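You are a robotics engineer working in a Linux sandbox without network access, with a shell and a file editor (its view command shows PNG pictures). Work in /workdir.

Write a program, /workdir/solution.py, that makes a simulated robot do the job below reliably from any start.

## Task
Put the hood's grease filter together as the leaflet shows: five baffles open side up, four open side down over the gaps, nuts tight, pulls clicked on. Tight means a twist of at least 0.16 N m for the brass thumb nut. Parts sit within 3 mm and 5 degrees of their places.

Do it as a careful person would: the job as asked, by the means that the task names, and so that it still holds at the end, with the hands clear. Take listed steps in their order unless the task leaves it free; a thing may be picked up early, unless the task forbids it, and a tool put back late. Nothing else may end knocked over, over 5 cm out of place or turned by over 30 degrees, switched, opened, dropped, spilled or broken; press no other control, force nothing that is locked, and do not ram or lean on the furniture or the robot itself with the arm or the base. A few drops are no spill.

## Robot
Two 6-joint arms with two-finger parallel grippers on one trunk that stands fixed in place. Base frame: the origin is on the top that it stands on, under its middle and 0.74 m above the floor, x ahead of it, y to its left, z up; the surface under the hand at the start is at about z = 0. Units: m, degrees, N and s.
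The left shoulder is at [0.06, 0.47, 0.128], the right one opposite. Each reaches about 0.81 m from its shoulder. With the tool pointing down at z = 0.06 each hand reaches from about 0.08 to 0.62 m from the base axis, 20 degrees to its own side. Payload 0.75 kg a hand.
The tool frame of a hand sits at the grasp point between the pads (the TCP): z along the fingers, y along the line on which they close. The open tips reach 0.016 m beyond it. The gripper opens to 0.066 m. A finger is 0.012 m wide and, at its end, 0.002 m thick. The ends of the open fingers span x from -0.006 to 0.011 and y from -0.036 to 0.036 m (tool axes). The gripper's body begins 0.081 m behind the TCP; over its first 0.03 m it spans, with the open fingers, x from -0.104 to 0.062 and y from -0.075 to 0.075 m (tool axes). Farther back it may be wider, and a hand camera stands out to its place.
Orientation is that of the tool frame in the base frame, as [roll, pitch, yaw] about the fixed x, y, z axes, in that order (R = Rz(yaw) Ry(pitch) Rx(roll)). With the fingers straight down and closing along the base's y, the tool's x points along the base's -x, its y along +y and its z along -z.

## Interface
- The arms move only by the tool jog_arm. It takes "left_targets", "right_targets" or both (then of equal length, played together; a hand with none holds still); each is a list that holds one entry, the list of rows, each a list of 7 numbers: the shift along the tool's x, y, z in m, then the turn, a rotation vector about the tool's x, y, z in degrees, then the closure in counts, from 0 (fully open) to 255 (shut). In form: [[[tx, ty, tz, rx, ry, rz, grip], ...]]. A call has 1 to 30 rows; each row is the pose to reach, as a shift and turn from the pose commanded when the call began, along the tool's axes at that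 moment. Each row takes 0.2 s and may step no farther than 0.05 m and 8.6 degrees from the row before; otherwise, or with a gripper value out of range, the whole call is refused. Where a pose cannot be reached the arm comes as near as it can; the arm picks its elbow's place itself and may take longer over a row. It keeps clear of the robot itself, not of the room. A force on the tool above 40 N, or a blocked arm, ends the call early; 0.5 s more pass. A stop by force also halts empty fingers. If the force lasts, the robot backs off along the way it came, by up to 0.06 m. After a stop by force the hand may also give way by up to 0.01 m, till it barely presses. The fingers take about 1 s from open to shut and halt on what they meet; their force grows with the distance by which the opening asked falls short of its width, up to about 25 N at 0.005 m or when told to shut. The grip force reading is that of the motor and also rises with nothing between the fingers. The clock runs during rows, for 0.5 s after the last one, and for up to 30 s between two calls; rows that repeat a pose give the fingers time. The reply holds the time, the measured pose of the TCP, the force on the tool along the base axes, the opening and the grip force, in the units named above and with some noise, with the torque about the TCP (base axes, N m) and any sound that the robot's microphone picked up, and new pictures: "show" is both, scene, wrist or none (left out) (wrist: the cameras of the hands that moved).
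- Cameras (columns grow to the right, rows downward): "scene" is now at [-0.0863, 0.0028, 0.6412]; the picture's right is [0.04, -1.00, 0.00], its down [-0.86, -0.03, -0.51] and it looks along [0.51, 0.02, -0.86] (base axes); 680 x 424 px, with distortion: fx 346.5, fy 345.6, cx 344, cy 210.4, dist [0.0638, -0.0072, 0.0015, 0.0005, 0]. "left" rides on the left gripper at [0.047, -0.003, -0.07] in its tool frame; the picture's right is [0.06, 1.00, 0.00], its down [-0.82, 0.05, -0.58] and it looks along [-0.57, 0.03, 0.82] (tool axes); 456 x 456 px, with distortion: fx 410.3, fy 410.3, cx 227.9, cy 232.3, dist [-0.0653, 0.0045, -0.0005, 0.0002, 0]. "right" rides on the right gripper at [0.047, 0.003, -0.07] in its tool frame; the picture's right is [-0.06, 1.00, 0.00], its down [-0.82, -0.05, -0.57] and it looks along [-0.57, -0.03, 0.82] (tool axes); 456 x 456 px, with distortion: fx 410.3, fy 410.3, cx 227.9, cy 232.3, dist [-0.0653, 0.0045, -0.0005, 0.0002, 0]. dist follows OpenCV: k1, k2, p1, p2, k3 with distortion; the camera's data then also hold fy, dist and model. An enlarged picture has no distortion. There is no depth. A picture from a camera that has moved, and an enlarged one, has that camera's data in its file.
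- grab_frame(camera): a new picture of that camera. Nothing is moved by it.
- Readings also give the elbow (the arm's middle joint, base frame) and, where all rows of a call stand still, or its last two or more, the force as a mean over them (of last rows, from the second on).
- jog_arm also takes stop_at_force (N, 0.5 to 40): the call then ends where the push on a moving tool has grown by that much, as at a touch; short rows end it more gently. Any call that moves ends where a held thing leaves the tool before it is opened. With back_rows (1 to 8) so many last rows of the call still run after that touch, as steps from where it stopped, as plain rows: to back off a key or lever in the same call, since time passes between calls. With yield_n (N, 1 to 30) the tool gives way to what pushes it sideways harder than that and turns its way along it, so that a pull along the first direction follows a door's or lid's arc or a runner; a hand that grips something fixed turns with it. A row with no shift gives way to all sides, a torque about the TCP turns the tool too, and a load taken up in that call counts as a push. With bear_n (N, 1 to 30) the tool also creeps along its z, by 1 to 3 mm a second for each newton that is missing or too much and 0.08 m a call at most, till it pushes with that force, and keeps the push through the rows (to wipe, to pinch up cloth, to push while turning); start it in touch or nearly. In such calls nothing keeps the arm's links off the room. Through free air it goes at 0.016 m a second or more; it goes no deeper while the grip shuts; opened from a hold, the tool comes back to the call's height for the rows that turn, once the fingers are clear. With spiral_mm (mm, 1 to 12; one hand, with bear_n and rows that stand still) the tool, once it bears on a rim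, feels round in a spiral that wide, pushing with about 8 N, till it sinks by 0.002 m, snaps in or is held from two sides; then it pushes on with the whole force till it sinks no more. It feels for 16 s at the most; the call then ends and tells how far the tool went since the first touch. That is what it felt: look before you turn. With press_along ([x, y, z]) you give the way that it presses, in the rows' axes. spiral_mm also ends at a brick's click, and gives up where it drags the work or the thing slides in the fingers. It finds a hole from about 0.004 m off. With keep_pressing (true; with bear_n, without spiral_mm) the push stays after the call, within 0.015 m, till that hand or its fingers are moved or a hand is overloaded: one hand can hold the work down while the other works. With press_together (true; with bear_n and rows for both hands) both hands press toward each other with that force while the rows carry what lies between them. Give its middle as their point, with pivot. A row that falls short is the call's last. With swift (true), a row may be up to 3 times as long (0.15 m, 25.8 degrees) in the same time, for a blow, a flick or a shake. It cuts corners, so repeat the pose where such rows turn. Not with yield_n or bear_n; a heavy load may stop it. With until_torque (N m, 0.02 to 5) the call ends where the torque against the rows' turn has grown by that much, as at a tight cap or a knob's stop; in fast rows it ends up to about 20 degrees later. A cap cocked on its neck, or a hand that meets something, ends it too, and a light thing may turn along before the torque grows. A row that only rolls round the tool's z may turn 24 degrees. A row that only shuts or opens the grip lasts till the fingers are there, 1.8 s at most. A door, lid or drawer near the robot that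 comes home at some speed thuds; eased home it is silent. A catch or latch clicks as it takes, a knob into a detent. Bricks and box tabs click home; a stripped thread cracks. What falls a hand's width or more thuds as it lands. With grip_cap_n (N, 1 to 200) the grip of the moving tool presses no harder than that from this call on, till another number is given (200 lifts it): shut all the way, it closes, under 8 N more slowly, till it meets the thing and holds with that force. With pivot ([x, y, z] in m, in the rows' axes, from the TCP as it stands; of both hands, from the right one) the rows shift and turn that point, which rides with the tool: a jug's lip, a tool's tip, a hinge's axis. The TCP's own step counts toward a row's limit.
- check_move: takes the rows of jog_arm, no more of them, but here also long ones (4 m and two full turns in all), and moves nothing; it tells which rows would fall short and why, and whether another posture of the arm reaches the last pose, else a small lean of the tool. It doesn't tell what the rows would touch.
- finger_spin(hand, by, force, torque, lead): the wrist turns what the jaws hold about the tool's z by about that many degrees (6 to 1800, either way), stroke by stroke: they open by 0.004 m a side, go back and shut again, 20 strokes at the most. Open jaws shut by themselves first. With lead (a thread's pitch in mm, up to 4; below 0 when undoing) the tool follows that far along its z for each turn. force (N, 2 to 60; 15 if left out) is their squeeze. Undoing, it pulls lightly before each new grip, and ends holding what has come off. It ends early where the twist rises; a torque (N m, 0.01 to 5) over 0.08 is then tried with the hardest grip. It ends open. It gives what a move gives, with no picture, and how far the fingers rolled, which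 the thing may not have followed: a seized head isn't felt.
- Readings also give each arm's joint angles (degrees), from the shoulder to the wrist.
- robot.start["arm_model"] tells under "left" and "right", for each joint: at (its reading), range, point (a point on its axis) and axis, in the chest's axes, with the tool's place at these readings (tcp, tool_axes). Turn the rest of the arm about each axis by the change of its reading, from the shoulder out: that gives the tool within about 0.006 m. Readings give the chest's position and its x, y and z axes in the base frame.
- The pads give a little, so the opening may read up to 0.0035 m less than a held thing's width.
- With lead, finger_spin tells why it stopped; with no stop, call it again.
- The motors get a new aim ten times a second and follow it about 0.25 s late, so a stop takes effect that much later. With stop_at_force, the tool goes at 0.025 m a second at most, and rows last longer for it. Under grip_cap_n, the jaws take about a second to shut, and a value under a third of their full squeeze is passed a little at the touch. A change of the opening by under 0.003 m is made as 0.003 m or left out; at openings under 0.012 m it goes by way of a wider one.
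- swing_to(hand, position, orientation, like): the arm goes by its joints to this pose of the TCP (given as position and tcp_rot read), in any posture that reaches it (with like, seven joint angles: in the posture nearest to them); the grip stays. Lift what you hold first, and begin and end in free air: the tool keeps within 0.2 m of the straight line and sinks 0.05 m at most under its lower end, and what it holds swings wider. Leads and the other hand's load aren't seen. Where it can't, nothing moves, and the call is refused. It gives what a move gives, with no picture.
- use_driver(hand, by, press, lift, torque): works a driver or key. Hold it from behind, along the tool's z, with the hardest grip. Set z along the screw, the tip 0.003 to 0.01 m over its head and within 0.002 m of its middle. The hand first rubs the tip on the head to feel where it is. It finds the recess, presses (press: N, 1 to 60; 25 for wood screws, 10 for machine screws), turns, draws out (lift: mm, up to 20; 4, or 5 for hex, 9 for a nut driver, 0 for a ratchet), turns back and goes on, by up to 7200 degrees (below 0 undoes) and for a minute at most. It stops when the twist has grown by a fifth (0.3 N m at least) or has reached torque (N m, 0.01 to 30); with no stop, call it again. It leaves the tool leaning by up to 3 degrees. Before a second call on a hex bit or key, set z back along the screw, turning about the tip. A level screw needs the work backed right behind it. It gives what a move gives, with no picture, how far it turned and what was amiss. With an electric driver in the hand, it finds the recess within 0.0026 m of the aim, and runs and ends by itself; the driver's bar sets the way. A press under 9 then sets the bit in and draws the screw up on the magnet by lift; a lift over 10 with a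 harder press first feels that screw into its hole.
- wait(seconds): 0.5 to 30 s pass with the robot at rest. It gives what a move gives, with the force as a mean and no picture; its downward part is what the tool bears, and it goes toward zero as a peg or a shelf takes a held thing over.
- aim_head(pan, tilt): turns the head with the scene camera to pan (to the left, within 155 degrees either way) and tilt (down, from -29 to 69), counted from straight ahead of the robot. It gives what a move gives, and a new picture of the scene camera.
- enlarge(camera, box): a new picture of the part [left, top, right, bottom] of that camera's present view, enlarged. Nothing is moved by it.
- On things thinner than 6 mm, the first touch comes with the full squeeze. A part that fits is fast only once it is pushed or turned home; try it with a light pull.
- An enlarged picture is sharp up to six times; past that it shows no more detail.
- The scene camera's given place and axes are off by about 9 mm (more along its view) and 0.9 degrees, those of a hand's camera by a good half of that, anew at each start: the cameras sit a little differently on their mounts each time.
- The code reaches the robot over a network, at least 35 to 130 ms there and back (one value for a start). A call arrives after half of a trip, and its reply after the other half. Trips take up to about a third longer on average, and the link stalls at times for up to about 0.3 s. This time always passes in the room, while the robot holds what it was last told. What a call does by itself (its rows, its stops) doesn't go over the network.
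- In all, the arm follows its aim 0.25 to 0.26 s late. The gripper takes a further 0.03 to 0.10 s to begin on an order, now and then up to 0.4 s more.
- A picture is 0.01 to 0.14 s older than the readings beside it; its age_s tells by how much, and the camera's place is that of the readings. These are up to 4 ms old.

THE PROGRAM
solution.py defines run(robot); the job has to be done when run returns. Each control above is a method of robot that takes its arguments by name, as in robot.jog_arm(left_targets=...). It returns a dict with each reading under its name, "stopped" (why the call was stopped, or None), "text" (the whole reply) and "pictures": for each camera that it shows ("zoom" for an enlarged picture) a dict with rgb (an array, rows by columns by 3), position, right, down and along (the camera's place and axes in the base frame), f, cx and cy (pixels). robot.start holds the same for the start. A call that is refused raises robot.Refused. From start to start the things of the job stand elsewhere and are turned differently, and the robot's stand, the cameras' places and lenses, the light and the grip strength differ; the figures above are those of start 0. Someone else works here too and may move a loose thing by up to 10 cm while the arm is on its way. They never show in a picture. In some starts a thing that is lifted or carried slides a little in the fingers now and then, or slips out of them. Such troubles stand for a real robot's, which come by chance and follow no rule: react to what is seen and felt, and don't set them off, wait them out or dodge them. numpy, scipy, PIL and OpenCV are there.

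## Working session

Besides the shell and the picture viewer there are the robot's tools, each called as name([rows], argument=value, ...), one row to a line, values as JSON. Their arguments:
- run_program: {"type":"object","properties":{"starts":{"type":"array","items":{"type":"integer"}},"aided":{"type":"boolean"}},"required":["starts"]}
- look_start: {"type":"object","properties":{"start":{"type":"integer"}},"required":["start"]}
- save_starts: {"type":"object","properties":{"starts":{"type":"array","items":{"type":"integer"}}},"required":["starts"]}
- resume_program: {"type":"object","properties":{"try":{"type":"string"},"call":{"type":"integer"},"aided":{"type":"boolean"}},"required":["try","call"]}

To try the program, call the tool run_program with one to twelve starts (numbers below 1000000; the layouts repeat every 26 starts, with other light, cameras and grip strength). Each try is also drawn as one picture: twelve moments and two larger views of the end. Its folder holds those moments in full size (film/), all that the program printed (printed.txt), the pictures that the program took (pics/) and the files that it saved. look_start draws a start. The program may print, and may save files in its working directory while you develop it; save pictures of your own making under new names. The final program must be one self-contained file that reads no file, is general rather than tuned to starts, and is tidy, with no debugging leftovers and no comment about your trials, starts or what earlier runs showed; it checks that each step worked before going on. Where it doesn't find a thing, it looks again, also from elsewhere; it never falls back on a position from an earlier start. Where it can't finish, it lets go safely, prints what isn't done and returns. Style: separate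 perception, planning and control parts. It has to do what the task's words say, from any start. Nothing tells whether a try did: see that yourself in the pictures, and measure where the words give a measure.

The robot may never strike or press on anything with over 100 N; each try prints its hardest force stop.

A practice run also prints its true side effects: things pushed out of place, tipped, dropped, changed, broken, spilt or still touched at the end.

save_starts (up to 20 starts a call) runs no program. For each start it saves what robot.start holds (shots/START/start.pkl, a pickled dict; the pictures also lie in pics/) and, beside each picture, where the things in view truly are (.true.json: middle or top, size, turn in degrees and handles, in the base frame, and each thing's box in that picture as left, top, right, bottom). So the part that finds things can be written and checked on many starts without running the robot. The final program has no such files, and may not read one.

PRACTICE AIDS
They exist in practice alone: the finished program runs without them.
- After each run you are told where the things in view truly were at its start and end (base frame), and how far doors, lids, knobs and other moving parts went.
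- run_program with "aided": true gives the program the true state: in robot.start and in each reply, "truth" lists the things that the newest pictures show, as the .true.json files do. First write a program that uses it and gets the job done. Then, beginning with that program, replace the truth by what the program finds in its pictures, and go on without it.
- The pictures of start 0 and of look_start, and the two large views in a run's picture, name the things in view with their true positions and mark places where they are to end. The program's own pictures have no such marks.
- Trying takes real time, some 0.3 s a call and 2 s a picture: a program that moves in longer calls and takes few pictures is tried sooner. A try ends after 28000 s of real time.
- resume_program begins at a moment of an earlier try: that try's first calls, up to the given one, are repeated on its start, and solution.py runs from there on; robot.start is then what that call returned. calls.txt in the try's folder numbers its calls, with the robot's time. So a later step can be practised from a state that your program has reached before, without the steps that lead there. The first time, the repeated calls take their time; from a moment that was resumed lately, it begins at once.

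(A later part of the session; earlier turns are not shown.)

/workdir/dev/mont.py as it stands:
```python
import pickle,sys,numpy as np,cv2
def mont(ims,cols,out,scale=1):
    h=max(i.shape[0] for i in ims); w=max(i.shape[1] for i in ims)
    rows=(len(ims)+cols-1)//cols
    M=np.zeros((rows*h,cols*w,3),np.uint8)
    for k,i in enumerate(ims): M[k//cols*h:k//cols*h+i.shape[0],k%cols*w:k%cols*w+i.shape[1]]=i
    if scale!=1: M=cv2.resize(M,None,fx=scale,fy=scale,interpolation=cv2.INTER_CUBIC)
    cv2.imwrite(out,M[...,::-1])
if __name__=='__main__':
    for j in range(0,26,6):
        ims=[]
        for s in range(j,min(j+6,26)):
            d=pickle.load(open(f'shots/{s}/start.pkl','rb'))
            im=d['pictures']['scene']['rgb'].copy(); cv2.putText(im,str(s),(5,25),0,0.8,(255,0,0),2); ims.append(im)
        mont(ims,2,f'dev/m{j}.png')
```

```bash
cd /workdir; for s in 0; do echo == $s; grep -E "PICK|MOVE|SETBACK|TRUTH|CK|STOPPED|TEXT|calibrated|PULL" runs/025_start$s/log.txt | cut -c1-220; done
```

```text
== 0
[18 32s] calibrated left [ 0.56  0.12 -1.13 -1.94 -0.23 -4.57] cam [-2.3  4.1  0.2  0.3 -0.2 -0.1] head [-0.6  2.4  0.6 -0.1 -0.2  0.6]
[30 56s] calibrated right [-1.91 -0.24 -0.97  6.55 -0.59  2.01] cam [ 6.3 -5.6 -3.   0.5  0.1  0.1] head [-1.4  1.3  1.5 -0.1 -0.4  0.3]
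[30 56s] CK real 102 cpu 4 open [5, 4, 2, 4, 2]
[72 104s] CK real 241 cpu 30 open [5, 4, 2, 4, 2]
[72 104s] PULL FRAME ('left', np.float64(0.04))
[84 123s] CK real 272 cpu 31 open [5, 4, 2, 4, 2]
[84 123s] PICK lower baffle [0. 0.] left (331 397 16.1 yaw -0.0 tilt 0.0) grip [ 4. -0. 12.  0. -0.  0.] 0.9s
[92 135s]   TRUTH baffle err [-27.6   0.7  -0.8] frame err [ 1.4 -0.4 -0. ] foot/top err [-0.5 -1.1] true rel [ 26. 334.  91.] yaw -91.0 -89.0 tilt 0
[92 135s] CK real 294 cpu 33 open [5, 4, 2, 4, 2]
[92 135s] MOVE seat left (331 75 11.0 yaw 0.6 tilt 0.1) held [ 4.1 -0.  13.3  0.   0.  -0.3] 0.3s
[94 139s]   TRUTH baffle err [-26.8  -0.2  -0.5] frame err [ 1.1 -0.3 -0. ] foot/top err [ 0.1 -1.1] true rel [27.  0. 91.] yaw -90.0 -89.0 tilt 1
[97 141s]   TRUTH baffle err [-26.8  -0.1  -1.5] frame err [ 0.8 -0.6 -0. ] foot/top err [-0.6 -1.3] true rel [28.  1. 42.] yaw -89.0 -89.0 tilt 1
[99 142s]   TRUTH baffle err [-25.6   0.2  -1.3] frame err [ 0.7 -0.7 -0. ] foot/top err [-0.9 -1.7] true rel [26.  0. 41.] yaw -89.0 -89.0 tilt 0
[101 144s]   TRUTH baffle err [-24.5   0.4  -2.5] frame err [ 0.7 -0.7 -0. ] foot/top err [-2.9 -2. ] true rel [28. -1. 32.] yaw -90.0 -89.0 tilt 3
[103 149s]   TRUTH baffle err [-28.    0.3  -2.6] frame err [ 0.6 -0.7 -0. ] foot/top err [-3.1 -3.1] true rel [25. -2. 30.] yaw -90.0 -89.0 tilt 4
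[105 151s]   TRUTH baffle err [-27.2  -0.2  -3.3] frame err [ 0.5 -0.7 -0. ] foot/top err [-3.1 -3.5] true rel [23.  0. 58.] yaw -90.0 -89.0 tilt 3
[108 152s]   TRUTH baffle err [-28.1   0.3   0.4] frame err [ 0.6 -0.7 -0. ] foot/top err [-9.9 10.6] true rel [27.  0. 40.] yaw -90.0 -89.0 tilt 0
[110 154s]   TRUTH baffle err [-27.8   0.4   0.1] frame err [ 0.5 -0.7 -0. ] foot/top err [ 1.3 -1.2] true rel [27. -2. 40.] yaw -90.0 -89.0 tilt 3
[112 156s]   TRUTH baffle err [-28.1  -0.1  -1.2] frame err [ 0.4 -0.8 -0. ] foot/top err [-0.5 -1.9] true rel [30.  1. 38.] yaw -90.0 -89.0 tilt 1
[114 157s]   TRUTH baffle err [-27.5   0.1  -0.9] frame err [ 0.3 -0.8 -0. ] foot/top err [ 0.2 -2.1] true rel [27.  1. 40.] yaw -90.0 -89.0 tilt 1
[116 159s]   TRUTH baffle err [-27.8  -0.3  -1.8] frame err [ 0.4 -0.8 -0. ] foot/top err [ 1.5 -5.1] true rel [29.  0. 32.] yaw -89.0 -89.0 tilt 2
[118 162s]   TRUTH baffle err [-27.3   0.4  -2.8] frame err [ 0.4 -0.7 -0. ] foot/top err [ 2.2 -6.9] true rel [28. -2. 32.] yaw -90.0 -89.0 tilt 3
[120 165s]   TRUTH baffle err [-28.2  -0.1  -6.6] frame err [ 0.5 -0.7 -0. ] foot/top err [-4.7 -7.5] true rel [28. -2. 24.] yaw -89.0 -89.0 tilt 9
[123 172s]   TRUTH baffle err [-28.2  -0.3  -6.5] frame err [ 0.4 -0.7 -0. ] foot/top err [-4.2 -8.8] true rel [29. -3. 24.] yaw -89.0 -89.0 tilt 9
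[125 174s]   TRUTH baffle err [-27.9  -0.1  -5.9] frame err [ 0.3 -0.7 -0. ] foot/top err [-4.1 -7.7] true rel [28.  0. 44.] yaw -89.0 -89.0 tilt 9
[128 176s]   TRUTH baffle err [-0.8  0.2 -2. ] frame err [ 0.3 -0.7 -0. ] foot/top err [-3.6 -1.5] true rel [28. -1. 43.] yaw -90.0 -89.0 tilt 1
[130 178s]   TRUTH baffle err [ 0.6  0.1 -2.1] frame err [ 0.3 -0.7 -0. ] foot/top err [ 0.5 -3.7] true rel [ 1.  1. 41.] yaw -89.0 -89.0 tilt 2
[132 180s]   TRUTH baffle err [ 1.   0.6 -1.6] frame err [ 0.3 -0.7 -0. ] foot/top err [ 0.3 -3.5] true rel [-2. -1. 42.] yaw -89.0 -89.0 tilt 1
[134 182s]   TRUTH baffle err [ 0.7  0.1 -1.5] frame err [ 0.3 -0.7 -0. ] foot/top err [ 0.3 -3.3] true rel [ 0. -1. 30.] yaw -89.0 -89.0 tilt 1
[136 184s]   TRUTH baffle err [ 1.   0.3 -1.7] frame err [ 0.3 -0.7 -0. ] foot/top err [-0.1 -3.3] true rel [ 0. -1. 13.] yaw -89.0 -89.0 tilt 1
[140 187s]   TRUTH baffle err [ 0.  1. -0.] frame err [ 0.2 -0.9 -0. ] foot/top err [-0.1  0.1] true rel [ 0. -1. 11.] yaw -89.0 -89.0 tilt 0
[140 187s] CK real 431 cpu 40 open [4, 4, 2, 4, 2]
[140 187s] PICK lower baffle [  0. -96.] right (324 -177 16.1 yaw 0.5 tilt 0.0) grip [ 4.  0. 12. -0. -0. -0.] 0.8s
[149 204s]   TRUTH baffle err [-1.1  2.9  0.6] frame err [ 0.3 -1.1 -0. ] foot/top err [-0.1  0.3] true rel [  -7. -251.   93.] yaw -89.0 -89.0 tilt 0
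[149 204s] CK real 463 cpu 41 open [4, 4, 2, 4, 2]
[149 204s] MOVE seat right (331 -22 10.9 yaw 0.7 tilt 0.1) held [ 3.5  0.1 10.2 -0.4  0.   0.2] 0.4s
[151 207s]   TRUTH baffle err [2.6 0.5 0.2] frame err [-0.  -0.8 -0. ] foot/top err [0.1 0.3] true rel [  2. -99.  88.] yaw -89.0 -89.0 tilt 0
[154 209s]   TRUTH baffle err [1.  0.7 0.3] frame err [-0.  -0.8 -0. ] foot/top err [-0.8  0.3] true rel [ -2. -97.  38.] yaw -90.0 -89.0 tilt 0
[156 211s]   TRUTH baffle err [ 1.3  1.  -0.1] frame err [-0.1 -0.9 -0. ] foot/top err [ 0.5 -0.6] true rel [ -1. -97.  41.] yaw -89.0 -89.0 tilt 1
[158 212s]   TRUTH baffle err [0.9 0.5 0. ] frame err [-0.3 -0.8 -0. ] foot/top err [ 0.8 -0.8] true rel [  1. -96.  40.] yaw -90.0 -89.0 tilt 1
[160 214s]   TRUTH baffle err [ 0.8  0.4 -0.1] frame err [-0.2 -0.9 -0. ] foot/top err [ 0.8 -1. ] true rel [  1. -96.  27.] yaw -89.0 -89.0 tilt 1
[162 217s]   TRUTH baffle err [1.3 1.1 0. ] frame err [-0.1 -0.9 -0. ] foot/top err [-0.5 -0.5] true rel [  0. -97.  11.] yaw -89.0 -89.0 tilt 0
[166 220s]   TRUTH baffle err [ 0.1  1.  -0.1] frame err [ 0.6 -0.6 -0. ] foot/top err [-0.2  0.1] true rel [  1. -97.  11.] yaw -89.0 -90.0 tilt 0
[166 220s] CK real 511 cpu 44 open [3, 4, 2, 4, 2]
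[166 220s] PICK lower baffle [  0. -48.] left (331 279 16.0 yaw 0.1 tilt 0.0) grip [ 4.  0. 12. -0. -0.  0.] 0.8s
[176 237s]   TRUTH baffle err [-0.3  0.7 -1.2] frame err [ 0.7 -0.6 -0. ] foot/top err [-1.5  0.1] true rel [  0. 205.  92.] yaw -90.0 -90.0 tilt 0
[176 237s] CK real 540 cpu 46 open [3, 4, 2, 4, 2]
[176 237s] MOVE seat left (330 25 11.0 yaw 0.6 tilt 0.1) held [ 3.  -0.1 12.7 -0.1  0.9 -0.1] 0.3s
[178 240s]   TRUTH baffle err [ 0.1  0.5 -0.1] frame err [ 0.7 -0.6 -0. ] foot/top err [ 1.1 -1.4] true rel [  0. -48.  90.] yaw -90.0 -90.0 tilt 1
[181 242s]   TRUTH baffle err [ 0.5  0.8 -1.1] frame err [ 0.9 -0.6 -0. ] foot/top err [ 0.8 -2. ] true rel [  0. -49.  41.] yaw -89.0 -90.0 tilt 1
[183 245s]   TRUTH baffle err [ 0.6  0.8 -1.1] frame err [ 0.9 -0.6 -0. ] foot/top err [ 0.8 -2.1] true rel [  0. -49.  29.] yaw -90.0 -90.0 tilt 1
[185 247s]   TRUTH baffle err [ 1.   0.6 -1.1] frame err [ 0.9 -0.7 -0. ] foot/top err [-0.3 -1.9] true rel [  0. -49.  12.] yaw -90.0 -90.0 tilt 1
[189 250s]   TRUTH baffle err [ 0.5  1.  -0. ] frame err [ 0.7 -0.7 -0. ] foot/top err [-0.2  0.1] true rel [  0. -49.  11.] yaw -90.0 -90.0 tilt 0
[189 250s] CK real 574 cpu 49 open [2, 4, 2, 4, 2]
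[189 250s] PICK lower baffle [ 0. 48.] right (324 -289 16.1 yaw -179.6 tilt 180.0) grip [ 11.   0. -12.  -0. 180.   0.] 0.7s
[199 268s]   TRUTH baffle err [-3.4  1.3  0.2] frame err [ 0.7 -0.7 -0. ] foot/top err [-0.4 -0.2] true rel [  -6. -362.   92.] yaw 91.0 -90.0 tilt 180
[199 268s] CK real 603 cpu 50 open [2, 4, 2, 4, 2]
[199 268s] MOVE pass right (359 6 193.5 yaw 174.9 tilt 83.7) held [  11.3    0.3  -11.4    0.  -179.9   -0.1] then [19.  0. 12.  0. -0.  0.] 0.4s
[202 272s]   TRUTH baffle err [0.1 0.5 0.3] frame err [ 0.3 -0.4 -0. ] foot/top err [0.1 0.4] true rel [ 44. -60. 185.] yaw -18.0 -90.0 tilt 84
[212 289s]   TRUTH baffle err [ 1.4 -1.9  0. ] frame err [ 0.3 -0.4 -0. ] foot/top err [ 0.8 -0.8] true rel [ 45. -59. 184.] yaw -19.0 -90.0 tilt 84
[212 289s] CK real 653 cpu 51 open [2, 4, 2, 4, 2]
[212 289s] MOVE seat left (329 122 11.0 yaw 0.6 tilt 0.1) held [18.2  0.  12.  -0.6 -0.1  0.4] 0.3s
[214 294s]   TRUTH baffle err [ 2.8  0.  -2. ] frame err [ 0.2 -0.4 -0. ] foot/top err [-1.3 -2.8] true rel [-4. 48. 88.] yaw -90.0 -90.0 tilt 1
[217 296s]   TRUTH baffle err [ 0.6  1.  -1.7] frame err [ 0.4 -0.8 -0. ] foot/top err [-1.3 -3.1] true rel [-4. 47. 41.] yaw -90.0 -90.0 tilt 1
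[219 298s]   TRUTH baffle err [ 0.7  0.7 -2.1] frame err [ 0.4 -0.8 -0. ] foot/top err [-0.7 -2.6] true rel [-2. 47. 42.] yaw -89.0 -90.0 tilt 1
[221 300s]   TRUTH baffle err [ 1.7  0.8 -1.9] frame err [ 0.4 -0.9 -0. ] foot/top err [-0.6 -2.2] true rel [-2. 47. 30.] yaw -89.0 -90.0 tilt 3
[223 304s]   TRUTH baffle err [ 1.6  0.9 -1.8] frame err [ 0.4 -0.8 -0. ] foot/top err [-0.2 -2.4] true rel [-1. 47. 29.] yaw -89.0 -89.0 tilt 3
[225 306s]   TRUTH baffle err [ 1.7  0.1 -0.7] frame err [ 0.3 -0.8 -0. ] foot/top err [-0.9 -1.6] true rel [-2. 49. 57.] yaw -89.0 -89.0 tilt 3
[228 308s]   TRUTH baffle err [ 0.1  0.1 -0.5] frame err [ 0.3 -0.7 -0. ] foot/top err [-1.8  1.8] true rel [-3. 49. 40.] yaw -89.0 -89.0 tilt 0
[230 310s]   TRUTH baffle err [-0.8  0.  -0.7] frame err [ 0.4 -0.6 -0. ] foot/top err [ 0.9 -3.2] true rel [-1. 48. 40.] yaw -89.0 -89.0 tilt 2
[232 311s]   TRUTH baffle err [ 0.1  1.  -0.8] frame err [ 0.3 -0.7 -0. ] foot/top err [ 0.9 -3.6] true rel [ 0. 47. 40.] yaw -89.0 -89.0 tilt 1
[234 313s]   TRUTH baffle err [-0.6  0.6 -0.8] frame err [ 0.3 -0.9 -0. ] foot/top err [ 1.1 -2.7] true rel [ 1. 48. 29.] yaw -89.0 -89.0 tilt 1
[236 315s]   TRUTH baffle err [ 0.2  0.7 -1.4] frame err [ 0.3 -1.  -0. ] foot/top err [ 0.4 -2.2] true rel [ 0. 48. 13.] yaw -89.0 -89.0 tilt 1
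[240 318s]   TRUTH baffle err [-0.6 -0.   0. ] frame err [ 0.3 -0.7 -0. ] foot/top err [-0.1  0.2] true rel [ 0. 48. 11.] yaw -89.0 -89.0 tilt 0
[240 318s] CK real 727 cpu 57 open [1, 4, 2, 4, 2]
[240 318s] PICK lower baffle [ 0. 96.] right (323 -121 16.2 yaw -179.5 tilt 180.0) grip [ 11.   0. -12.  -0. 180.   0.] 0.6s
[249 335s]   TRUTH baffle err [-1.4 -0.4  0.8] frame err [-0.  -0.6 -0. ] foot/top err [ 0.7 -0.2] true rel [  -6. -193.   92.] yaw 91.0 -89.0 tilt 180
[249 335s] CK real 760 cpu 58 open [1, 4, 2, 4, 2]
[249 335s] MOVE pass right (359 6 193.5 yaw 174.9 tilt 83.7) held [  11.2    0.5  -11.1   -0.  -179.8   -0.1] then [19.  0. 12.  0. -0.  0.] 0.4s
[252 340s]   TRUTH baffle err [0.1 0.3 0.3] frame err [-0.2 -0.3 -0. ] foot/top err [0.9 0.8] true rel [ 43. -58. 186.] yaw -19.0 -89.0 tilt 83
[262 358s]   TRUTH baffle err [ 0.6 -1.  -0.2] frame err [-0.1 -0.3 -0. ] foot/top err [ 0.4 -0.8] true rel [ 45. -60. 183.] yaw -19.0 -89.0 tilt 84
[262 358s] CK real 817 cpu 59 open [1, 4, 2, 4, 2]
[262 358s] MOVE seat left (328 170 11.1 yaw -179.3 tilt 0.1) held [17.5 -0.  11.8 -0.4 -0.2  0.2] 0.3s
[265 365s]   TRUTH baffle err [-3.1  0.3 -1. ] frame err [ 0.1 -0.2 -0. ] foot/top err [-1.2 -0.8] true rel [ 0. 96. 89.] yaw 90.0 -89.0 tilt 1
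[268 367s]   TRUTH baffle err [-1.4  0.4 -0.3] frame err [-0.1 -0.5 -0. ] foot/top err [-2.8  2.1] true rel [ 1. 96. 41.] yaw 90.0 -89.0 tilt 1
[270 369s]   TRUTH baffle err [-0.9  0.3 -1.6] frame err [-0.  -0.5 -0. ] foot/top err [-0.5 -1.9] true rel [ 0. 96. 39.] yaw 90.0 -89.0 tilt 1
[272 371s]   TRUTH baffle err [-1.2  0.5 -1.6] frame err [-0.  -0.6 -0. ] foot/top err [ 1.2 -3.5] true rel [ 0. 95. 30.] yaw 91.0 -89.0 tilt 1
[274 374s]   TRUTH baffle err [-1.4 -0.2 -1. ] frame err [ 0.  -0.4 -0. ] foot/top err [-0.1 -2.9] true rel [ 0. 96. 12.] yaw 91.0 -89.0 tilt 1
[278 377s]   TRUTH baffle err [-1.2 -0.   0.1] frame err [-0.1 -0.5 -0. ] foot/top err [-0.1  0.2] true rel [ 0. 96. 11.] yaw 91.0 -89.0 tilt 0
[278 377s] CK real 870 cpu 62 open [4, 2, 4, 2]
[278 377s] PICK upper baffle [ 0. 72.] left (330 454 16.2 yaw -179.8 tilt 180.0) grip [ -4.   0. -12.   0. 180.   0.] 0.6s
[287 391s]   TRUTH baffle err [-1.2  1.7  0.5] frame err [-0.1 -0.5 -0. ] foot/top err [ 0.2 -0.2] true rel [  1. 379.  92.] yaw 90.0 -89.0 tilt 180
[287 391s] CK real 896 cpu 63 open [4, 2, 4, 2]
[287 391s] MOVE seat left (328 145 17.1 yaw -179.3 tilt 179.9) held [  -3.8   -0.   -11.6   -0.1 -179.9   -0.1] 0.3s
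[289 394s]   TRUTH baffle err [-0.5  0.5  0.2] frame err [-0.  -0.5 -0. ] foot/top err [0.9 0.4] true rel [-1. 72. 90.] yaw 90.0 -89.0 tilt 180
[292 396s]   TRUTH baffle err [-0.9  0.6 -0.2] frame err [-0.1 -0.5 -0. ] foot/top err [0.6 0. ] true rel [ 0. 71. 42.] yaw 91.0 -89.0 tilt 180
[294 399s]   TRUTH baffle err [-0.4 -0.3  0.1] frame err [-0.1 -0.5 -0. ] foot/top err [ 0.9 -0.7] true rel [-1. 72. 28.] yaw 90.0 -89.0 tilt 180
[296 401s]   TRUTH baffle err [-1.1  0.5 -0.3] frame err [ 0.  -0.4 -0. ] foot/top err [-0.5 -0.2] true rel [ 0. 71. 17.] yaw 91.0 -89.0 tilt 180
[300 404s]   TRUTH baffle err [-0.9  1.   0.1] frame err [-0.1 -0.4 -0. ] foot/top err [-0.1  0.2] true rel [ 0. 71. 17.] yaw 91.0 -89.0 tilt 180
[300 404s] CK real 925 cpu 66 open [3, 2, 4, 2]
[300 404s] PICK upper baffle [  0. -24.] left (330 512 16.2 yaw -179.8 tilt 180.0) grip [ -4.   0. -12.   0. 180.  -0.] 0.5s
[308 414s]   TRUTH baffle err [-1.1  0.4 -0. ] frame err [-0.1 -0.4 -0. ] foot/top err [-0.4  0.3] true rel [  0. 437.  92.] yaw 90.0 -89.0 tilt 180
[308 414s] CK real 944 cpu 67 open [3, 2, 4, 2]
[308 414s] MOVE seat left (329 50 16.9 yaw -179.3 tilt 179.9) held [  -4.1    0.   -11.6    0.1 -179.7   -0.1] 0.3s
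[310 418s]   TRUTH baffle err [0.4 0.6 0.1] frame err [-0.1 -0.4 -0. ] foot/top err [ 0.4 -1.3] true rel [  0. -25.  89.] yaw 90.0 -89.0 tilt 179
[313 420s]   TRUTH baffle err [-0.7  0.5 -0.2] frame err [ 0.1 -0.7 -0. ] foot/top err [ 0.7 -1.3] true rel [  1. -25.  41.] yaw 91.0 -89.0 tilt 180
[315 423s]   TRUTH baffle err [-0.3  0.3 -0.2] frame err [ 0.1 -0.6 -0. ] foot/top err [ 0.6 -1. ] true rel [  0. -24.  26.] yaw 91.0 -89.0 tilt 179
[317 425s]   TRUTH baffle err [-0.7  0.6 -0.8] frame err [ 0.1 -0.7 -0. ] foot/top err [ 0.1 -0.8] true rel [  1. -25.  17.] yaw 91.0 -89.0 tilt 180
[321 428s]   TRUTH baffle err [-0.7  1.  -0. ] frame err [-0.1 -0.6 -0. ] foot/top err [-0.2  0.1] true rel [  1. -25.  17.] yaw 91.0 -89.0 tilt 180
[321 428s] CK real 978 cpu 69 open [2, 2, 4, 2]
[321 428s] PICK upper baffle [ 0. 24.] left (329 337 16.1 yaw -179.8 tilt 180.0) grip [ -4.   0. -12.   0. 180.   0.] 0.5s
[329 438s]   TRUTH baffle err [-1.8  0.9  0. ] frame err [-0.1 -0.6 -0. ] foot/top err [-1.2  1.2] true rel [  1. 263.  92.] yaw 90.0 -89.0 tilt 180
[329 438s] CK real 995 cpu 70 open [2, 2, 4, 2]
[329 438s] MOVE seat left (329 97 17.0 yaw -179.3 tilt 179.9) held [  -3.8   -0.   -10.9    0.2 -179.    -0. ] 0.3s
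[331 441s]   TRUTH baffle err [-1.6  0.7  0.1] frame err [-0.2 -0.7 -0. ] foot/top err [ 0.6 -1.5] true rel [ 1. 24. 89.] yaw 90.0 -89.0 tilt 179
[334 443s]   TRUTH baffle err [ 0.1  0.1 -0.1] frame err [-0.1 -0.6 -0. ] foot/top err [ 0.6 -0.9] true rel [ 1. 24. 41.] yaw 90.0 -89.0 tilt 179
[336 445s]   TRUTH baffle err [-0.6  0.5 -0. ] frame err [ 0.6 -0.6 -0. ] foot/top err [ 0.1 -1.2] true rel [ 0. 25. 41.] yaw 91.0 -89.0 tilt 179
[338 446s]   TRUTH baffle err [-0.9  0.3 -0. ] frame err [ 0.6 -0.6 -0. ] foot/top err [ 0.7 -0.8] true rel [ 1. 24. 41.] yaw 91.0 -89.0 tilt 179
[340 448s]   TRUTH baffle err [-0.5 -0.1 -0.4] frame err [ 0.5 -0.6 -0. ] foot/top err [-1.6  0.7] true rel [ 1. 23. 30.] yaw 91.0 -89.0 tilt 177
[342 453s]   TRUTH baffle err [-0.6  0.2 -0.5] frame err [ 0.5 -0.6 -0. ] foot/top err [-1.5  0.5] true rel [ 0. 22. 29.] yaw 91.0 -89.0 tilt 177
< truncated lines 122-134 >
...yaw 91.0 -89.0 tilt 179
[373 490s]   TRUTH baffle err [-0.3  0.7  0.1] frame err [-0.  -0.6 -0. ] foot/top err [0.4 0.7] true rel [  0. -72.  40.] yaw 91.0 -89.0 tilt 179
[375 492s]   TRUTH baffle err [-0.4  1.1  0.2] frame err [-0.  -0.6 -0. ] foot/top err [ 0.9 -0.5] true rel [  1. -73.  43.] yaw 91.0 -89.0 tilt 179
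[377 494s]   TRUTH baffle err [-0.2  0.3  0.4] frame err [-0.  -0.6 -0. ] foot/top err [ 0.3 -0.5] true rel [  1. -72.  27.] yaw 91.0 -89.0 tilt 180
[379 495s]   TRUTH baffle err [-1.   0.8 -0.4] frame err [-0.  -0.7 -0. ] foot/top err [ 0.3 -0.1] true rel [  2. -72.  17.] yaw 91.0 -89.0 tilt 180
[383 498s]   TRUTH baffle err [-1.  -0.  -0.1] frame err [-0.1 -0.6 -0. ] foot/top err [-0.3  0.1] true rel [  2. -72.  17.] yaw 91.0 -89.0 tilt 180
[383 498s] CK real 1135 cpu 78 open [2, 4, 2]
[383 498s] PICK clamp bar [121.   0.] left (494 396 20.8 yaw -89.9 tilt 0.0) grip [ 4.   0.  13.5 -0.  -0.  -0. ] 0.2s
[394 518s]   TRUTH bar err [-0.5  1.1  0. ] frame err [-0.1 -0.6 -0. ] foot/top err [-0.3  0.4] true rel [163. 321.  89.] yaw -90.0 -89.0 tilt 1
[394 518s] CK real 1164 cpu 79 open [2, 4, 2]
[394 518s] MOVE seat left (450 75 30.8 yaw -89.2 tilt 0.1) held [ 4.  -0.  14.6  0.   0.3  0.1] 0.2s
[396 521s]   TRUTH bar err [-0.1  0.9  0.1] frame err [-0.  -0.7 -0. ] foot/top err [ 0.3 -0.1] true rel [119.   0.  89.] yaw -89.0 -89.0 tilt 0
[399 523s]   TRUTH bar err [ 1.3  0.3 -0.7] frame err [-0.3 -0.6 -0. ] foot/top err [ 0.1 -0.6] true rel [119.   0.  53.] yaw -89.0 -89.0 tilt 0
[401 525s]   TRUTH bar err [ 0.6  1.  -0. ] frame err [-0.3 -0.6 -0. ] foot/top err [ 0.1 -1.2] true rel [119.   1.  56.] yaw -89.0 -89.0 tilt 1
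[403 526s]   TRUTH bar err [1.7 0.8 0.2] frame err [-0.4 -0.6 -0. ] foot/top err [-0.1 -0.5] true rel [120.   0.  59.] yaw -89.0 -89.0 tilt 0
[405 528s]   TRUTH bar err [1.1 0.6 0.2] frame err [-0.6 -0.5 -0. ] foot/top err [-0.1 -0.4] true rel [120.   1.  45.] yaw -89.0 -89.0 tilt 0
[407 530s]   TRUTH bar err [ 0.9 -0.1 -0.1] frame err [-0.4 -0.5 -0. ] foot/top err [-0.2 -0. ] true rel [120.   2.  31.] yaw -89.0 -89.0 tilt 0
[411 533s]   TRUTH bar err [ 1.  -0.4 -0.2] frame err [-0.3 -0.5 -0. ] foot/top err [-0.4 -0. ] true rel [120.   2.  31.] yaw -89.0 -89.0 tilt 0
[411 533s] CK real 1203 cpu 81 open [1, 4, 2]
[411 533s] PICK clamp bar [-121.    0.] right (487 -246 21.1 yaw 90.5 tilt 0.0) grip [  1.6  -0.   14.    0.  -10.   -0. ] 0.2s
[422 552s]   TRUTH bar err [-0.4 -2.6  1.2] frame err [-0.4 -0.4 -0. ] foot/top err [0.4 2. ] true rel [ 158. -319.   88.] yaw -90.0 -89.0 tilt 0
[422 552s] CK real 1242 cpu 82 open [1, 4, 2]
[422 552s] MOVE seat right (208 72 31.2 yaw 90.8 tilt 0.1) held [ 1.9  0.4 12.2  0.2 -9.7  0.3] 0.2s
[424 556s]   TRUTH bar err [ 1.3 -0.6  0.1] frame err [-0.4 -0.4 -0. ] foot/top err [0.7 0.6] true rel [-124.   -2.   89.] yaw -89.0 -89.0 tilt 0
[427 558s]   TRUTH bar err [-0.5 -0.4  0.9] frame err [-0.2 -0.4 -0. ] foot/top err [0.1 0.7] true rel [-124.    0.   56.] yaw -89.0 -89.0 tilt 0
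[429 560s]   TRUTH bar err [-0.5  0.6  0.7] frame err [-0.2 -0.3 -0. ] foot/top err [0.3 0.1] true rel [-120.   -3.   56.] yaw -89.0 -89.0 tilt 1
[431 562s]   TRUTH bar err [-0.8  0.3  0.4] frame err [-0.  -0.3 -0. ] foot/top err [ 1.  -0.3] true rel [-120.   -2.   44.] yaw -89.0 -89.0 tilt 0
[433 564s]   TRUTH bar err [-0.7  0.3  0.7] frame err [ 0.  -0.4 -0. ] foot/top err [0.8 0.5] true rel [-120.   -2.   33.] yaw -90.0 -89.0 tilt 1
[435 567s]   TRUTH bar err [-0.7  0.2  0.7] frame err [ 0.1 -0.2 -0. ] foot/top err [-0.4  0.7] true rel [-120.   -2.   33.] yaw -90.0 -89.0 tilt 0
[437 568s]   TRUTH bar err [-1.3  0.1  0.7] frame err [ 0.1 -0.2 -0. ] foot/top err [ 0.5 -0.3] true rel [-120.   -2.   54.] yaw -89.0 -89.0 tilt 0
[440 570s]   TRUTH bar err [-0.7  0.5  0.7] frame err [ 0.  -0.2 -0. ] foot/top err [-0.3  0.7] true rel [-120.   -1.   55.] yaw -89.0 -89.0 tilt 0
[442 571s]   TRUTH bar err [-0.   0.4  0.8] frame err [ 0.  -0.1 -0. ] foot/top err [0.2 0.4] true rel [-121.   -3.   55.] yaw -89.0 -89.0 tilt 0
[444 573s]   TRUTH bar err [-0.7 -0.5  0.6] frame err [ 0.  -0.2 -0. ] foot/top err [0.2 1. ] true rel [-119.    1.   58.] yaw -89.0 -89.0 tilt 1
[446 574s]   TRUTH bar err [-0.3 -0.   1. ] frame err [ 0.  -0.2 -0. ] foot/top err [0.7 0.4] true rel [-121.   -4.   54.] yaw -89.0 -89.0 tilt 1
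[448 576s]   TRUTH bar err [-0.3 -0.3  0.4] frame err [-0.1 -0.3 -0. ] foot/top err [1.3 0.4] true rel [-120.   -1.   46.] yaw -89.0 -89.0 tilt 0
[450 578s]   TRUTH bar err [-1.   0.4  0.8] frame err [ 0.2 -0.3 -0. ] foot/top err [0.4 0.1] true rel [-120.   -2.   33.] yaw -89.0 -89.0 tilt 0
[452 581s]   TRUTH bar err [-0.6  0.2  0.7] frame err [ 0.2 -0.2 -0. ] foot/top err [0.6 0.8] true rel [-120.   -2.   33.] yaw -89.0 -89.0 tilt 0
[454 583s]   TRUTH bar err [-0.6  0.2  0.3] frame err [ 0.2 -0.2 -0. ] foot/top err [0.1 0.4] true rel [-121.   -3.   56.] yaw -90.0 -89.0 tilt 0
[457 584s]   TRUTH bar err [-1.1 -0.5  0.1] frame err [ 0.1 -0.2 -0. ] foot/top err [0.2 0.1] true rel [-120.   -1.   58.] yaw -90.0 -89.0 tilt 0
[459 587s]   TRUTH bar err [-0.8  0.2  0.9] frame err [ 0.1 -0.1 -0. ] foot/top err [0.7 1.1] true rel [-120.   -2.   44.] yaw -90.0 -89.0 tilt 0
[461 589s]   TRUTH bar err [-1.5  0.3  0.8] frame err [ 0.3 -0.1 -0. ] foot/top err [0.4 0.2] true rel [-120.   -2.   33.] yaw -89.0 -89.0 tilt 0
[463 592s]   TRUTH bar err [-1.   0.6  0.8] frame err [ 0.2 -0.1 -0. ] foot/top err [0.4 0. ] true rel [-120.   -2.   33.] yaw -89.0 -89.0 tilt 0
[464 594s] SETBACK the clamp bar doesn't go into its seat
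[465 595s] CK real 1338 cpu 87 open [1, 4, 2]
[465 595s] MOVE seat right (208 72 31.1 yaw 90.7 tilt 0.1) held [  0.7   0.3  12.4   0.5 -10.    0.2] 0.2s
[467 596s]   TRUTH bar err [-0.9  0.5  0.1] frame err [ 0.2 -0.1 -0. ] foot/top err [0.7 0.5] true rel [-120.   -2.   90.] yaw -89.0 -89.0 tilt 0
[470 598s]   TRUTH bar err [-0.3  0.5  0.1] frame err [ 0.1 -0.2 -0. ] foot/top err [1.  0.2] true rel [-121.   -2.   59.] yaw -89.0 -89.0 tilt 0
[472 600s]   TRUTH bar err [-1.1  0.2  0.6] frame err [ 0.  -0.1 -0. ] foot/top err [1.1 0. ] true rel [-120.   -1.   44.] yaw -89.0 -89.0 tilt 0
[474 602s]   TRUTH bar err [-0.9  0.4  0.9] frame err [ 0.1 -0.2 -0. ] foot/top err [0.1 0.7] true rel [-120.   -1.   33.] yaw -90.0 -89.0 tilt 0
[476 606s]   TRUTH bar err [-1.   0.2  0.9] frame err [ 0.  -0.2 -0. ] foot/top err [0.8 0. ] true rel [-120.   -1.   33.] yaw -89.0 -89.0 tilt 0
[478 607s]   TRUTH bar err [-0.8 -0.1  0.4] frame err [-0.  -0.1 -0. ] foot/top err [-0.4  0.1] true rel [-121.   -2.   55.] yaw -89.0 -89.0 tilt 0
[481 609s]   TRUTH bar err [-0.2 -0.1  0.1] frame err [ 0.  -0.2 -0. ] foot/top err [-0.   0.2] true rel [-121.   -1.   57.] yaw -89.0 -89.0 tilt 0
[483 611s]   TRUTH bar err [-1.2  0.5  0.5] frame err [ 0.1 -0.2 -0. ] foot/top err [0.3 0.6] true rel [-120.   -2.   44.] yaw -89.0 -89.0 tilt 0
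[485 613s]   TRUTH bar err [-0.8  0.3  1. ] frame err [ 0.1 -0.3 -0. ] foot/top err [1.1 0.8] true rel [-120.   -1.   33.] yaw -89.0 -89.0 tilt 0
[487 616s]   TRUTH bar err [-0.7  0.3  0.8] frame err [ 0.1 -0.1 -0. ] foot/top err [ 0.6 -0.1] true rel [-120.   -1.   33.] yaw -89.0 -89.0 tilt 1
[489 618s]   TRUTH bar err [-0.8  0.2  0.3] frame err [ 0.1 -0.1 -0. ] foot/top err [-0.2  0.8] true rel [-120.   -2.   55.] yaw -89.0 -89.0 tilt 0
[492 619s]   TRUTH bar err [-0.3  0.4  0.2] frame err [ 0.1 -0.2 -0. ] foot/top err [0.3 0. ] true rel [-120.    0.   58.] yaw -89.0 -89.0 tilt 0
[494 621s]   TRUTH bar err [-0.6  1.   0.4] frame err [ 0.1 -0.3 -0. ] foot/top err [0.1 0.6] true rel [-121.   -4.   53.] yaw -89.0 -89.0 tilt 0
[496 622s]   TRUTH bar err [-0.5  0.5  0.3] frame err [ 0.1 -0.2 -0. ] foot/top err [0.1 0.5] true rel [-121.   -1.   58.] yaw -89.0 -89.0 tilt 0
[498 624s]   TRUTH bar err [-1.2  0.1  0.2] frame err [ 0.1 -0.2 -0. ] foot/top err [0.1 0.3] true rel [-120.   -2.   56.] yaw -89.0 -89.0 tilt 0
[500 625s]   TRUTH bar err [-0.8  0.5  0.5] frame err [ 0.1 -0.2 -0. ] foot/top err [0.9 1.1] true rel [-120.   -2.   46.] yaw -89.0 -89.0 tilt 0
[502 627s]   TRUTH bar err [-1.   0.1  1.2] frame err [ 0.2 -0.3 -0. ] foot/top err [1.  0.3] true rel [-120.   -1.   33.] yaw -89.0 -89.0 tilt 0
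[504 630s]   TRUTH bar err [-0.6  0.4  1. ] frame err [ 0.2 -0.3 -0. ] foot/top err [1.1 0.9] true rel [-120.   -2.   33.] yaw -89.0 -89.0 tilt 0
[505 632s] SETBACK the clamp bar doesn't go into its seat
[506 634s] CK real 1427 cpu 92 open [1, 4, 2]
[506 634s] MOVE seat right (208 72 31.1 yaw 90.7 tilt 0.1) held [  0.8   0.3  12.4   0.5 -10.    0.2] 0.2s
[508 635s]   TRUTH bar err [-0.5  0.9  0.1] frame err [ 0.2 -0.3 -0. ] foot/top err [0.5 0.6] true rel [-120.   -2.   91.] yaw -89.0 -89.0 tilt 0
[511 637s]   TRUTH bar err [-1.1 -0.   0.6] frame err [ 0.4 -0.1 -0. ] foot/top err [0.7 0.4] true rel [-120.   -1.   59.] yaw -89.0 -89.0 tilt 0
[513 638s]   TRUTH bar err [-0.8 -0.2  1. ] frame err [ 0.4 -0.1 -0. ] foot/top err [0.7 0.3] true rel [-120.   -2.   57.] yaw -89.0 -89.0 tilt 0
[515 640s]   TRUTH bar err [-1.3  0.1  0.4] frame err [ 0.5 -0.2 -0. ] foot/top err [0.3 0.4] true rel [-120.   -2.   45.] yaw -89.0 -89.0 tilt 0
[517 642s]   TRUTH bar err [-1.9 -0.   0.8] frame err [ 0.8 -0.2 -0. ] foot/top err [0.9 0.7] true rel [-120.   -2.   33.] yaw -89.0 -89.0 tilt 0
[519 645s]   TRUTH bar err [-1.7  0.   0.8] frame err [ 1. -0. -0.] foot/top err [0.1 0.5] true rel [-120.   -2.   33.] yaw -89.0 -89.0 tilt 0
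[521 647s]   TRUTH bar err [-2.3  0.   0.8] frame err [ 1.  0. -0.] foot/top err [ 1.  -0.4] true rel [-120.   -3.   55.] yaw -89.0 -89.0 tilt 1
[524 648s]   TRUTH bar err [-1.6 -0.3  0.4] frame err [ 0.7 -0.1 -0. ] foot/top err [1.3 0.5] true rel [-120.   -2.   56.] yaw -89.0 -89.0 tilt 0
[526 650s]   TRUTH bar err [-1.9  1.6  0.7] frame err [ 0.7 -0.2 -0. ] foot/top err [-0.3  0.7] true rel [-118.   -3.   56.] yaw -89.0 -89.0 tilt 0
[528 651s]   TRUTH bar err [-1.1  0.7  0.5] frame err [ 0.7 -0.2 -0. ] foot/top err [0.3 0.7] true rel [-120.   -3.   55.] yaw -89.0 -89.0 tilt 0
[530 653s]   TRUTH bar err [-1.2  0.5  1. ] frame err [ 0.7 -0.2 -0. ] foot/top err [0.3 0.6] true rel [-120.   -2.   47.] yaw -89.0 -89.0 tilt 0
[532 656s]   TRUTH bar err [-1.7  0.9  0.4] frame err [ 0.7 -0.1 -0. ] foot/top err [0.7 0.2] true rel [-120.   -2.   46.] yaw -89.0 -89.0 tilt 0
[534 658s]   TRUTH bar err [-2.1  0.9  0.7] frame err [ 1.  -0.1 -0. ] foot/top err [1.  0.5] true rel [-120.   -2.   33.] yaw -89.0 -89.0 tilt 0
[536 661s]   TRUTH bar err [-1.6  0.3  0.9] frame err [ 1.1 -0.  -0. ] foot/top err [0.5 1.2] true rel [-120.   -2.   33.] yaw -89.0 -89.0 tilt 0
[538 663s]   TRUTH bar err [-2.2  1.5 -0.2] frame err [ 1.1 -0.1 -0. ] foot/top err [0.1 0.5] true rel [-120.   -4.   57.] yaw -89.0 -89.0 tilt 1
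[541 664s]   TRUTH bar err [-2.  -0.3  0.1] frame err [ 0.9 -0.3 -0. ] foot/top err [0.8 0.3] true rel [-119.   -3.   57.] yaw -89.0 -89.0 tilt 0
[543 666s]   TRUTH bar err [-1.9  0.6  0.5] frame err [ 0.9 -0.3 -0. ] foot/top err [0.5 0.4] true rel [-118.   -2.   58.] yaw -89.0 -89.0 tilt 0
[545 667s]   TRUTH bar err [-1.7  0.2  1. ] frame err [ 0.9 -0.3 -0. ] foot/top err [0.8 0.2] true rel [-120.   -3.   57.] yaw -89.0 -89.0 tilt 0
[547 669s]   TRUTH bar err [-1.  -0.1  0.8] frame err [ 0.9 -0.3 -0. ] foot/top err [0.4 0.2] true rel [-118.   -2.   57.] yaw -89.0 -89.0 tilt 0
[549 671s]   TRUTH bar err [-1.6  1.   0.8] frame err [ 0.9 -0.4 -0. ] foot/top err [0.7 0.8] true rel [-119.   -2.   46.] yaw -89.0 -89.0 tilt 3
[551 676s]   TRUTH bar err [-1.7  0.3  1. ] frame err [ 1.1  0.4 -0. ] foot/top err [0.8 1.1] true rel [-121.   -2.   44.] yaw -89.0 -89.0 tilt 1
[553 678s]   TRUTH bar err [-2.   0.9  0.8] frame err [ 0.9  0.4 -0. ] foot/top err [0.2 0.3] true rel [-120.   -2.   33.] yaw -89.0 -89.0 tilt 1
[555 680s]   TRUTH bar err [-2.   0.6  0.6] frame err [ 1.1  0.4 -0. ] foot/top err [-0.2  0.4] true rel [-120.   -2.   33.] yaw -89.0 -89.0 tilt 0
[556 682s] SETBACK the clamp bar doesn't go into its seat
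[557 684s] CK real 1540 cpu 97 open [1, 4, 2]
[557 684s] MOVE seat right (209 71 31.2 yaw 91.1 tilt 0.1) held [ -1.2   0.3  12.7   0.6 -15.7  -0. ] 0.2s
[559 685s]   TRUTH bar err [-1.3  1.2  0. ] frame err [ 1.1  0.4 -0. ] foot/top err [0.5 0.6] true rel [-121.   -4.   88.] yaw -89.0 -89.0 tilt 1
[562 687s]   TRUTH bar err [-1.3 -0.   0.4] frame err [ 0.7  0.  -0. ] foot/top err [0.5 0.2] true rel [-121.   -3.   58.] yaw -89.0 -89.0 tilt 1
[564 688s]   TRUTH bar err [-1.7  0.   0.5] frame err [ 0.7  0.1 -0. ] foot/top err [0.7 0.2] true rel [-119.   -3.   57.] yaw -89.0 -89.0 tilt 0
[566 690s]   TRUTH bar err [-1.5  0.3  0.8] frame err [ 0.6  0.  -0. ] foot/top err [0.5 1.1] true rel [-119.   -2.   43.] yaw -89.0 -89.0 tilt 0
[568 692s]   TRUTH bar err [-1.6 -0.1  0.6] frame err [ 0.7  0.1 -0. ] foot/top err [ 0.2 -0. ] true rel [-119.   -2.   33.] yaw -89.0 -89.0 tilt 0
[570 695s]   TRUTH bar err [-1.  -0.4  1. ] frame err [ 0.6  0.3 -0. ] foot/top err [0.1 0.8] true rel [-120.   -1.   33.] yaw -89.0 -89.0 tilt 0
[572 697s]   TRUTH bar err [-1.5  0.2  0.4] frame err [ 0.6  0.2 -0. ] foot/top err [0.3 0.5] true rel [-120.   -3.   55.] yaw -89.0 -89.0 tilt 0
[575 698s]   TRUTH bar err [-0.  -0.2 -0.2] frame err [-0.4 -0.  -0. ] foot/top err [0.4 0.2] true rel [-121.   -3.   56.] yaw -89.0 -89.0 tilt 0
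[577 700s]   TRUTH bar err [-0.5  0.3  0.6] frame err [-0.4  0.  -0. ] foot/top err [0.1 0.1] true rel [-119.   -2.   56.] yaw -89.0 -89.0 tilt 0
[579 702s]   TRUTH bar err [-0.8  0.1  0.6] frame err [-0.4  0.  -0. ] foot/top err [ 0.2 -0. ] true rel [-121.   -3.   56.] yaw -89.0 -89.0 tilt 0
[581 703s]   TRUTH bar err [-0.7 -0.5  0.7] frame err [-0.4 -0.1 -0. ] foot/top err [ 0.5 -0.2] true rel [-120.   -1.   45.] yaw -89.0 -89.0 tilt 0
[583 705s]   TRUTH bar err [-0.1 -0.4 -0.1] frame err [-0.2 -0.  -0. ] foot/top err [0.3 0.5] true rel [-121.   -1.   34.] yaw -89.0 -89.0 tilt 0
[585 708s]   TRUTH bar err [-1.  -0.6  0.9] frame err [-0.2 -0.  -0. ] foot/top err [0.6 0.1] true rel [-120.   -1.   33.] yaw -89.0 -89.0 tilt 1
[587 710s]   TRUTH bar err [-0.5 -0.7 -0.4] frame err [-0.2  0.  -0. ] foot/top err [ 0.5 -0.3] true rel [-121.   -2.   57.] yaw -89.0 -89.0 tilt 0
[590 712s]   TRUTH bar err [ 0.2 -0.6 -0. ] frame err [-0.5  0.  -0. ] foot/top err [ 0.1 -0.2] true rel [-120.   -1.   58.] yaw -89.0 -89.0 tilt 0
[592 713s]   TRUTH bar err [0.3 0.  0.7] frame err [-0.5 -0.1 -0. ] foot/top err [0.2 0.2] true rel [-121.   -3.   57.] yaw -89.0 -89.0 tilt 0
[594 715s]   TRUTH bar err [-0.1 -0.5  0.1] frame err [-0.3 -0.  -0. ] foot/top err [0.6 0.4] true rel [-121.   -1.   44.] yaw -89.0 -89.0 tilt 0
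[596 717s]   TRUTH bar err [-0.1  0.   0.8] frame err [-0.2  0.  -0. ] foot/top err [1.1 0.5] true rel [-121.   -2.   33.] yaw -89.0 -89.0 tilt 0
[598 720s]   TRUTH bar err [-0.8  0.4  0.8] frame err [-0.2  0.1 -0. ] foot/top err [0.9 0.7] true rel [-120.   -2.   33.] yaw -89.0 -89.0 tilt 0
[599 722s] SETBACK the clamp bar doesn't go into its seat
[600 723s] CK real 1664 cpu 102 open [1, 4, 2]
```

```bash
cd /workdir; awk '/^\[(8[4-9]|9[0-7]) /' runs/025_start0/log.txt | cut -c1-200; grep -E "thing baffle" runs/025_start0/log.txt; echo; python3 - <<'E'
import json
t=json.load(open('shots/0/pics/000_scene.true.json')) if False else None
import glob
print(glob.glob('shots/0/*')+glob.glob('shots/0/*/*'))
E
cat dev/mm.py dev/pm.py dev/summ.py
```

```text
[84 123s]     ok w frame 0.82 ext 217 u 1.5 [-0.3  1.7 -0.1  0.1 -0.  -0. ] of 0.82/94 0.82/96 (#0)
[84 123s] CK real 272 cpu 31 open [5, 4, 2, 4, 2]
[84 123s] PICK lower baffle [0. 0.] left (331 397 16.1 yaw -0.0 tilt 0.0) grip [ 4. -0. 12.  0. -0.  0.] 0.9s
[86 128s]   try baffle (331 397 16.1 yaw -0.0 tilt 0.0)
[86 128s]     ok w baffle 0.92 ext 87 u 1.5 [ 0.4 -1.5  2.2 -0.  -0.2  0.3] of 0.92/45 0.95/20 (#0)
[87 130s]   slid l 57 [ 1.1 -0.4  1.1  0.  -0.   0.1] [ 0. -2.  2.]
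[88 130s]     ok w baffle 0.67 ext 90 u 3.8 [ 0.6 14.7 -0.7  0.7 -0.2 -1.4] of 0.23/-15 0.67/16 (#1)
[88 130s]   dq l [ 0.01  0.12 -0.37 -0.04  0.25 -0.07] bias [0. 0. 0. 0. 0. 0.]
[89 132s]   slid l 29 [ 0.2 -1.7  1.5  0.  -0.5 -0.2] [-0. -2.  7.]
[90 133s]   open l 0 -> 31.2 [-0.  0.  5.] [ 0.2  0.  -0.1  0.1 -0.2 -0.4]
[91 135s]   slid l 103 [-0.7 -1.1 -1.6 -0.2  0.5 -0.1] [ 1.  0. -4.]
[92 135s]     NO w frame 0.00 ext 0 u 0.0 [0. 0. 0. 0. 0. 0.] of 0.00/-0 (#0)
[92 135s]     ok w baffle 0.66 ext 88 u 0.8 [ 0.2 -0.   0.2 -0.  -0.5  0.3] of 0.66/24 0.65/24 (#0)
[92 135s]   TRUTH baffle err [-27.6   0.7  -0.8] frame err [ 1.4 -0.4 -0. ] foot/top err [-0.5 -1.1] true rel [ 26. 334.  91.] yaw -91.0 -89.0 tilt 0
[92 135s] CK real 294 cpu 33 open [5, 4, 2, 4, 2]
[92 135s] MOVE seat left (331 75 11.0 yaw 0.6 tilt 0.1) held [ 4.1 -0.  13.3  0.   0.  -0.3] 0.3s
[94 139s]     ok w frame 0.74 ext 42 u 0.9 [-0.4  0.9 -0.2  0.1  0.   0. ] of 0.74/14 (#0)
[94 139s]     ok w baffle 0.62 ext 89 u 0.6 [ 0.2  0.  -0.  -0.1  0.1 -0. ] of 0.62/21 0.65/23 (#0)
[94 139s]   TRUTH baffle err [-26.8  -0.2  -0.5] frame err [ 1.1 -0.3 -0. ] foot/top err [ 0.1 -1.1] true rel [27.  0. 91.] yaw -90.0 -89.0 tilt 1
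[95 141s]   slid l 55 [ 0.9  0.4  1.2 -0.1 -0.   0.1] [ 0. -0.  1.]
[97 141s]     ok w frame 0.85 ext 106 u 1.3 [-0.3 -0.3  0.7  0.  -0.1 -0.1] of 0.85/48 0.85/47 (#0)
[97 141s]     ok w baffle 0.64 ext 88 u 0.3 [-0.   0.   0.  -0.1 -0.   0. ] of 0.64/23 0.63/22 (#0)
[97 141s]     ok H frame 0.90 ext 258 u 0.6 [ 0.1 -0.1 -0.1 -0.  -0.  -0.1] of 0.90/134 0.90/135 (#0)
[97 141s]     ok H baffle 0.56 ext 70 u 0.2 [-0.   0.1 -0.   0.  -0.  -0. ] of 0.56/12 0.59/13 (#0)
[97 141s]   TRUTH baffle err [-26.8  -0.1  -1.5] frame err [ 0.8 -0.6 -0. ] foot/top err [-0.6 -1.3] true rel [28.  1. 42.] yaw -89.0 -89.0 tilt 1
[97 141s]   dq l [ 0.13 -0.18  0.06 -0.03 -0.06  0.1 ] bias [ 0.01  0.07 -0.22 -0.02  0.15 -0.04]
[97 141s]   misfit 1.6 0.6 [ 1.2  0.9  0.5 -0.2 -0.   0.1]
[72 104s]   thing baffle (326 -176 16.1 yaw 0.3 tilt 0.0)
[72 104s]   thing baffle (326 -232 16.1 yaw 0.2 tilt 180.0)
[72 104s]   thing baffle (325 -120 16.1 yaw 0.3 tilt 180.0)
[72 104s]   thing baffle (326 -288 16.1 yaw 0.2 tilt 180.0)
[72 104s]   thing baffle (333 279 16.0 yaw 0.0 tilt 0.0)
[72 104s]   thing baffle (331 456 16.2 yaw 0.0 tilt 180.0)
[72 104s]   thing baffle (331 515 16.2 yaw 0.1 tilt 180.0)
[72 104s]   thing baffle (332 398 16.1 yaw -0.1 tilt 0.0)
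[72 104s]   thing baffle (332 337 16.0 yaw 0.1 tilt 180.0)

['shots/0/start.pkl', 'shots/0/pics', 'shots/0/pics/000_scene.png', 'shots/0/pics/000_left.json', 'shots/0/pics/000_left.png', 'shots/0/pics/000_scene.json', 'shots/0/pics/000_scene.true.json', 'shots/0/pics/000_right.true.json', 'shots/0/pics/000_right.png', 'shots/0/pics/000_left.true.json', 'shots/0/pics/000_right.json']
import sys,cv2,numpy as np
from mont import mont
# usage: mm.py out cols scale files...
out,cols,scale=sys.argv[1],int(sys.argv[2]),float(sys.argv[3])
ims=[]
for f in sys.argv[4:]:
    im=cv2.imread(f)[...,::-1].copy()
    cv2.putText(im,f.split('/')[-1][:-4],(3,14),0,0.5,(255,0,0),1)
    ims.append(im)
mont(ims,cols,out,scale)
import sys,glob,re,cv2
from mont import mont
def pics(run):
    """map call number -> picture file"""
    calls=[l.split() for l in open('/workdir/runs/%s/calls.txt'%run)]
    files=sorted(glob.glob('/workdir/runs/%s/pics/*.png'%run),key=lambda f:int(f.split('/')[-1].split('_')[0]))
    files=[f for f in files if not f.split('/')[-1].startswith('000_')]
    ns=[int(c[0]) for c in calls if c[3] in('enlarge','grab_frame','aim_head')]
    return dict(zip(ns[::-1],files[::-1]))
if __name__=='__main__':
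    # pm.py run cols scale calls...
    m=pics(sys.argv[1]); ims=[]
    for n in sys.argv[4:]:
        im=cv2.imread(m[int(n)])[...,::-1].copy(); cv2.putText(im,n,(3,14),0,0.5,(255,0,0),1); ims.append(im)
    mont(ims,int(sys.argv[2]),'a.png',float(sys.argv[3]))
import json,pickle,glob
for s in range(26):
    d=pickle.load(open(f'shots/{s}/start.pkl','rb'))
    T={}
    for c in ['scene','left','right']:
        for t in json.load(open(f'shots/{s}/pics/000_{c}.true.json'))['things']:
            T[(t['name'],tuple(t['centre']))]=t
    print('==',s,'head',d['head pan, tilt'],'L',d['left_position'],d['left_tcp_rot'],'R',d['right_position'],d['right_tcp_rot'], d['pictures']['scene']['position'])
    by={}
    for (n,c),t in T.items(): by.setdefault(n,[]).append((*c,t['yaw'],t['tilt']))
    for n,v in by.items():
        if n=='filter baffle': print('  ',n,len(v),[(a[0],a[1],int(a[3]),int(a[4])) for a in v])
        else: print('  ',n,v)
```

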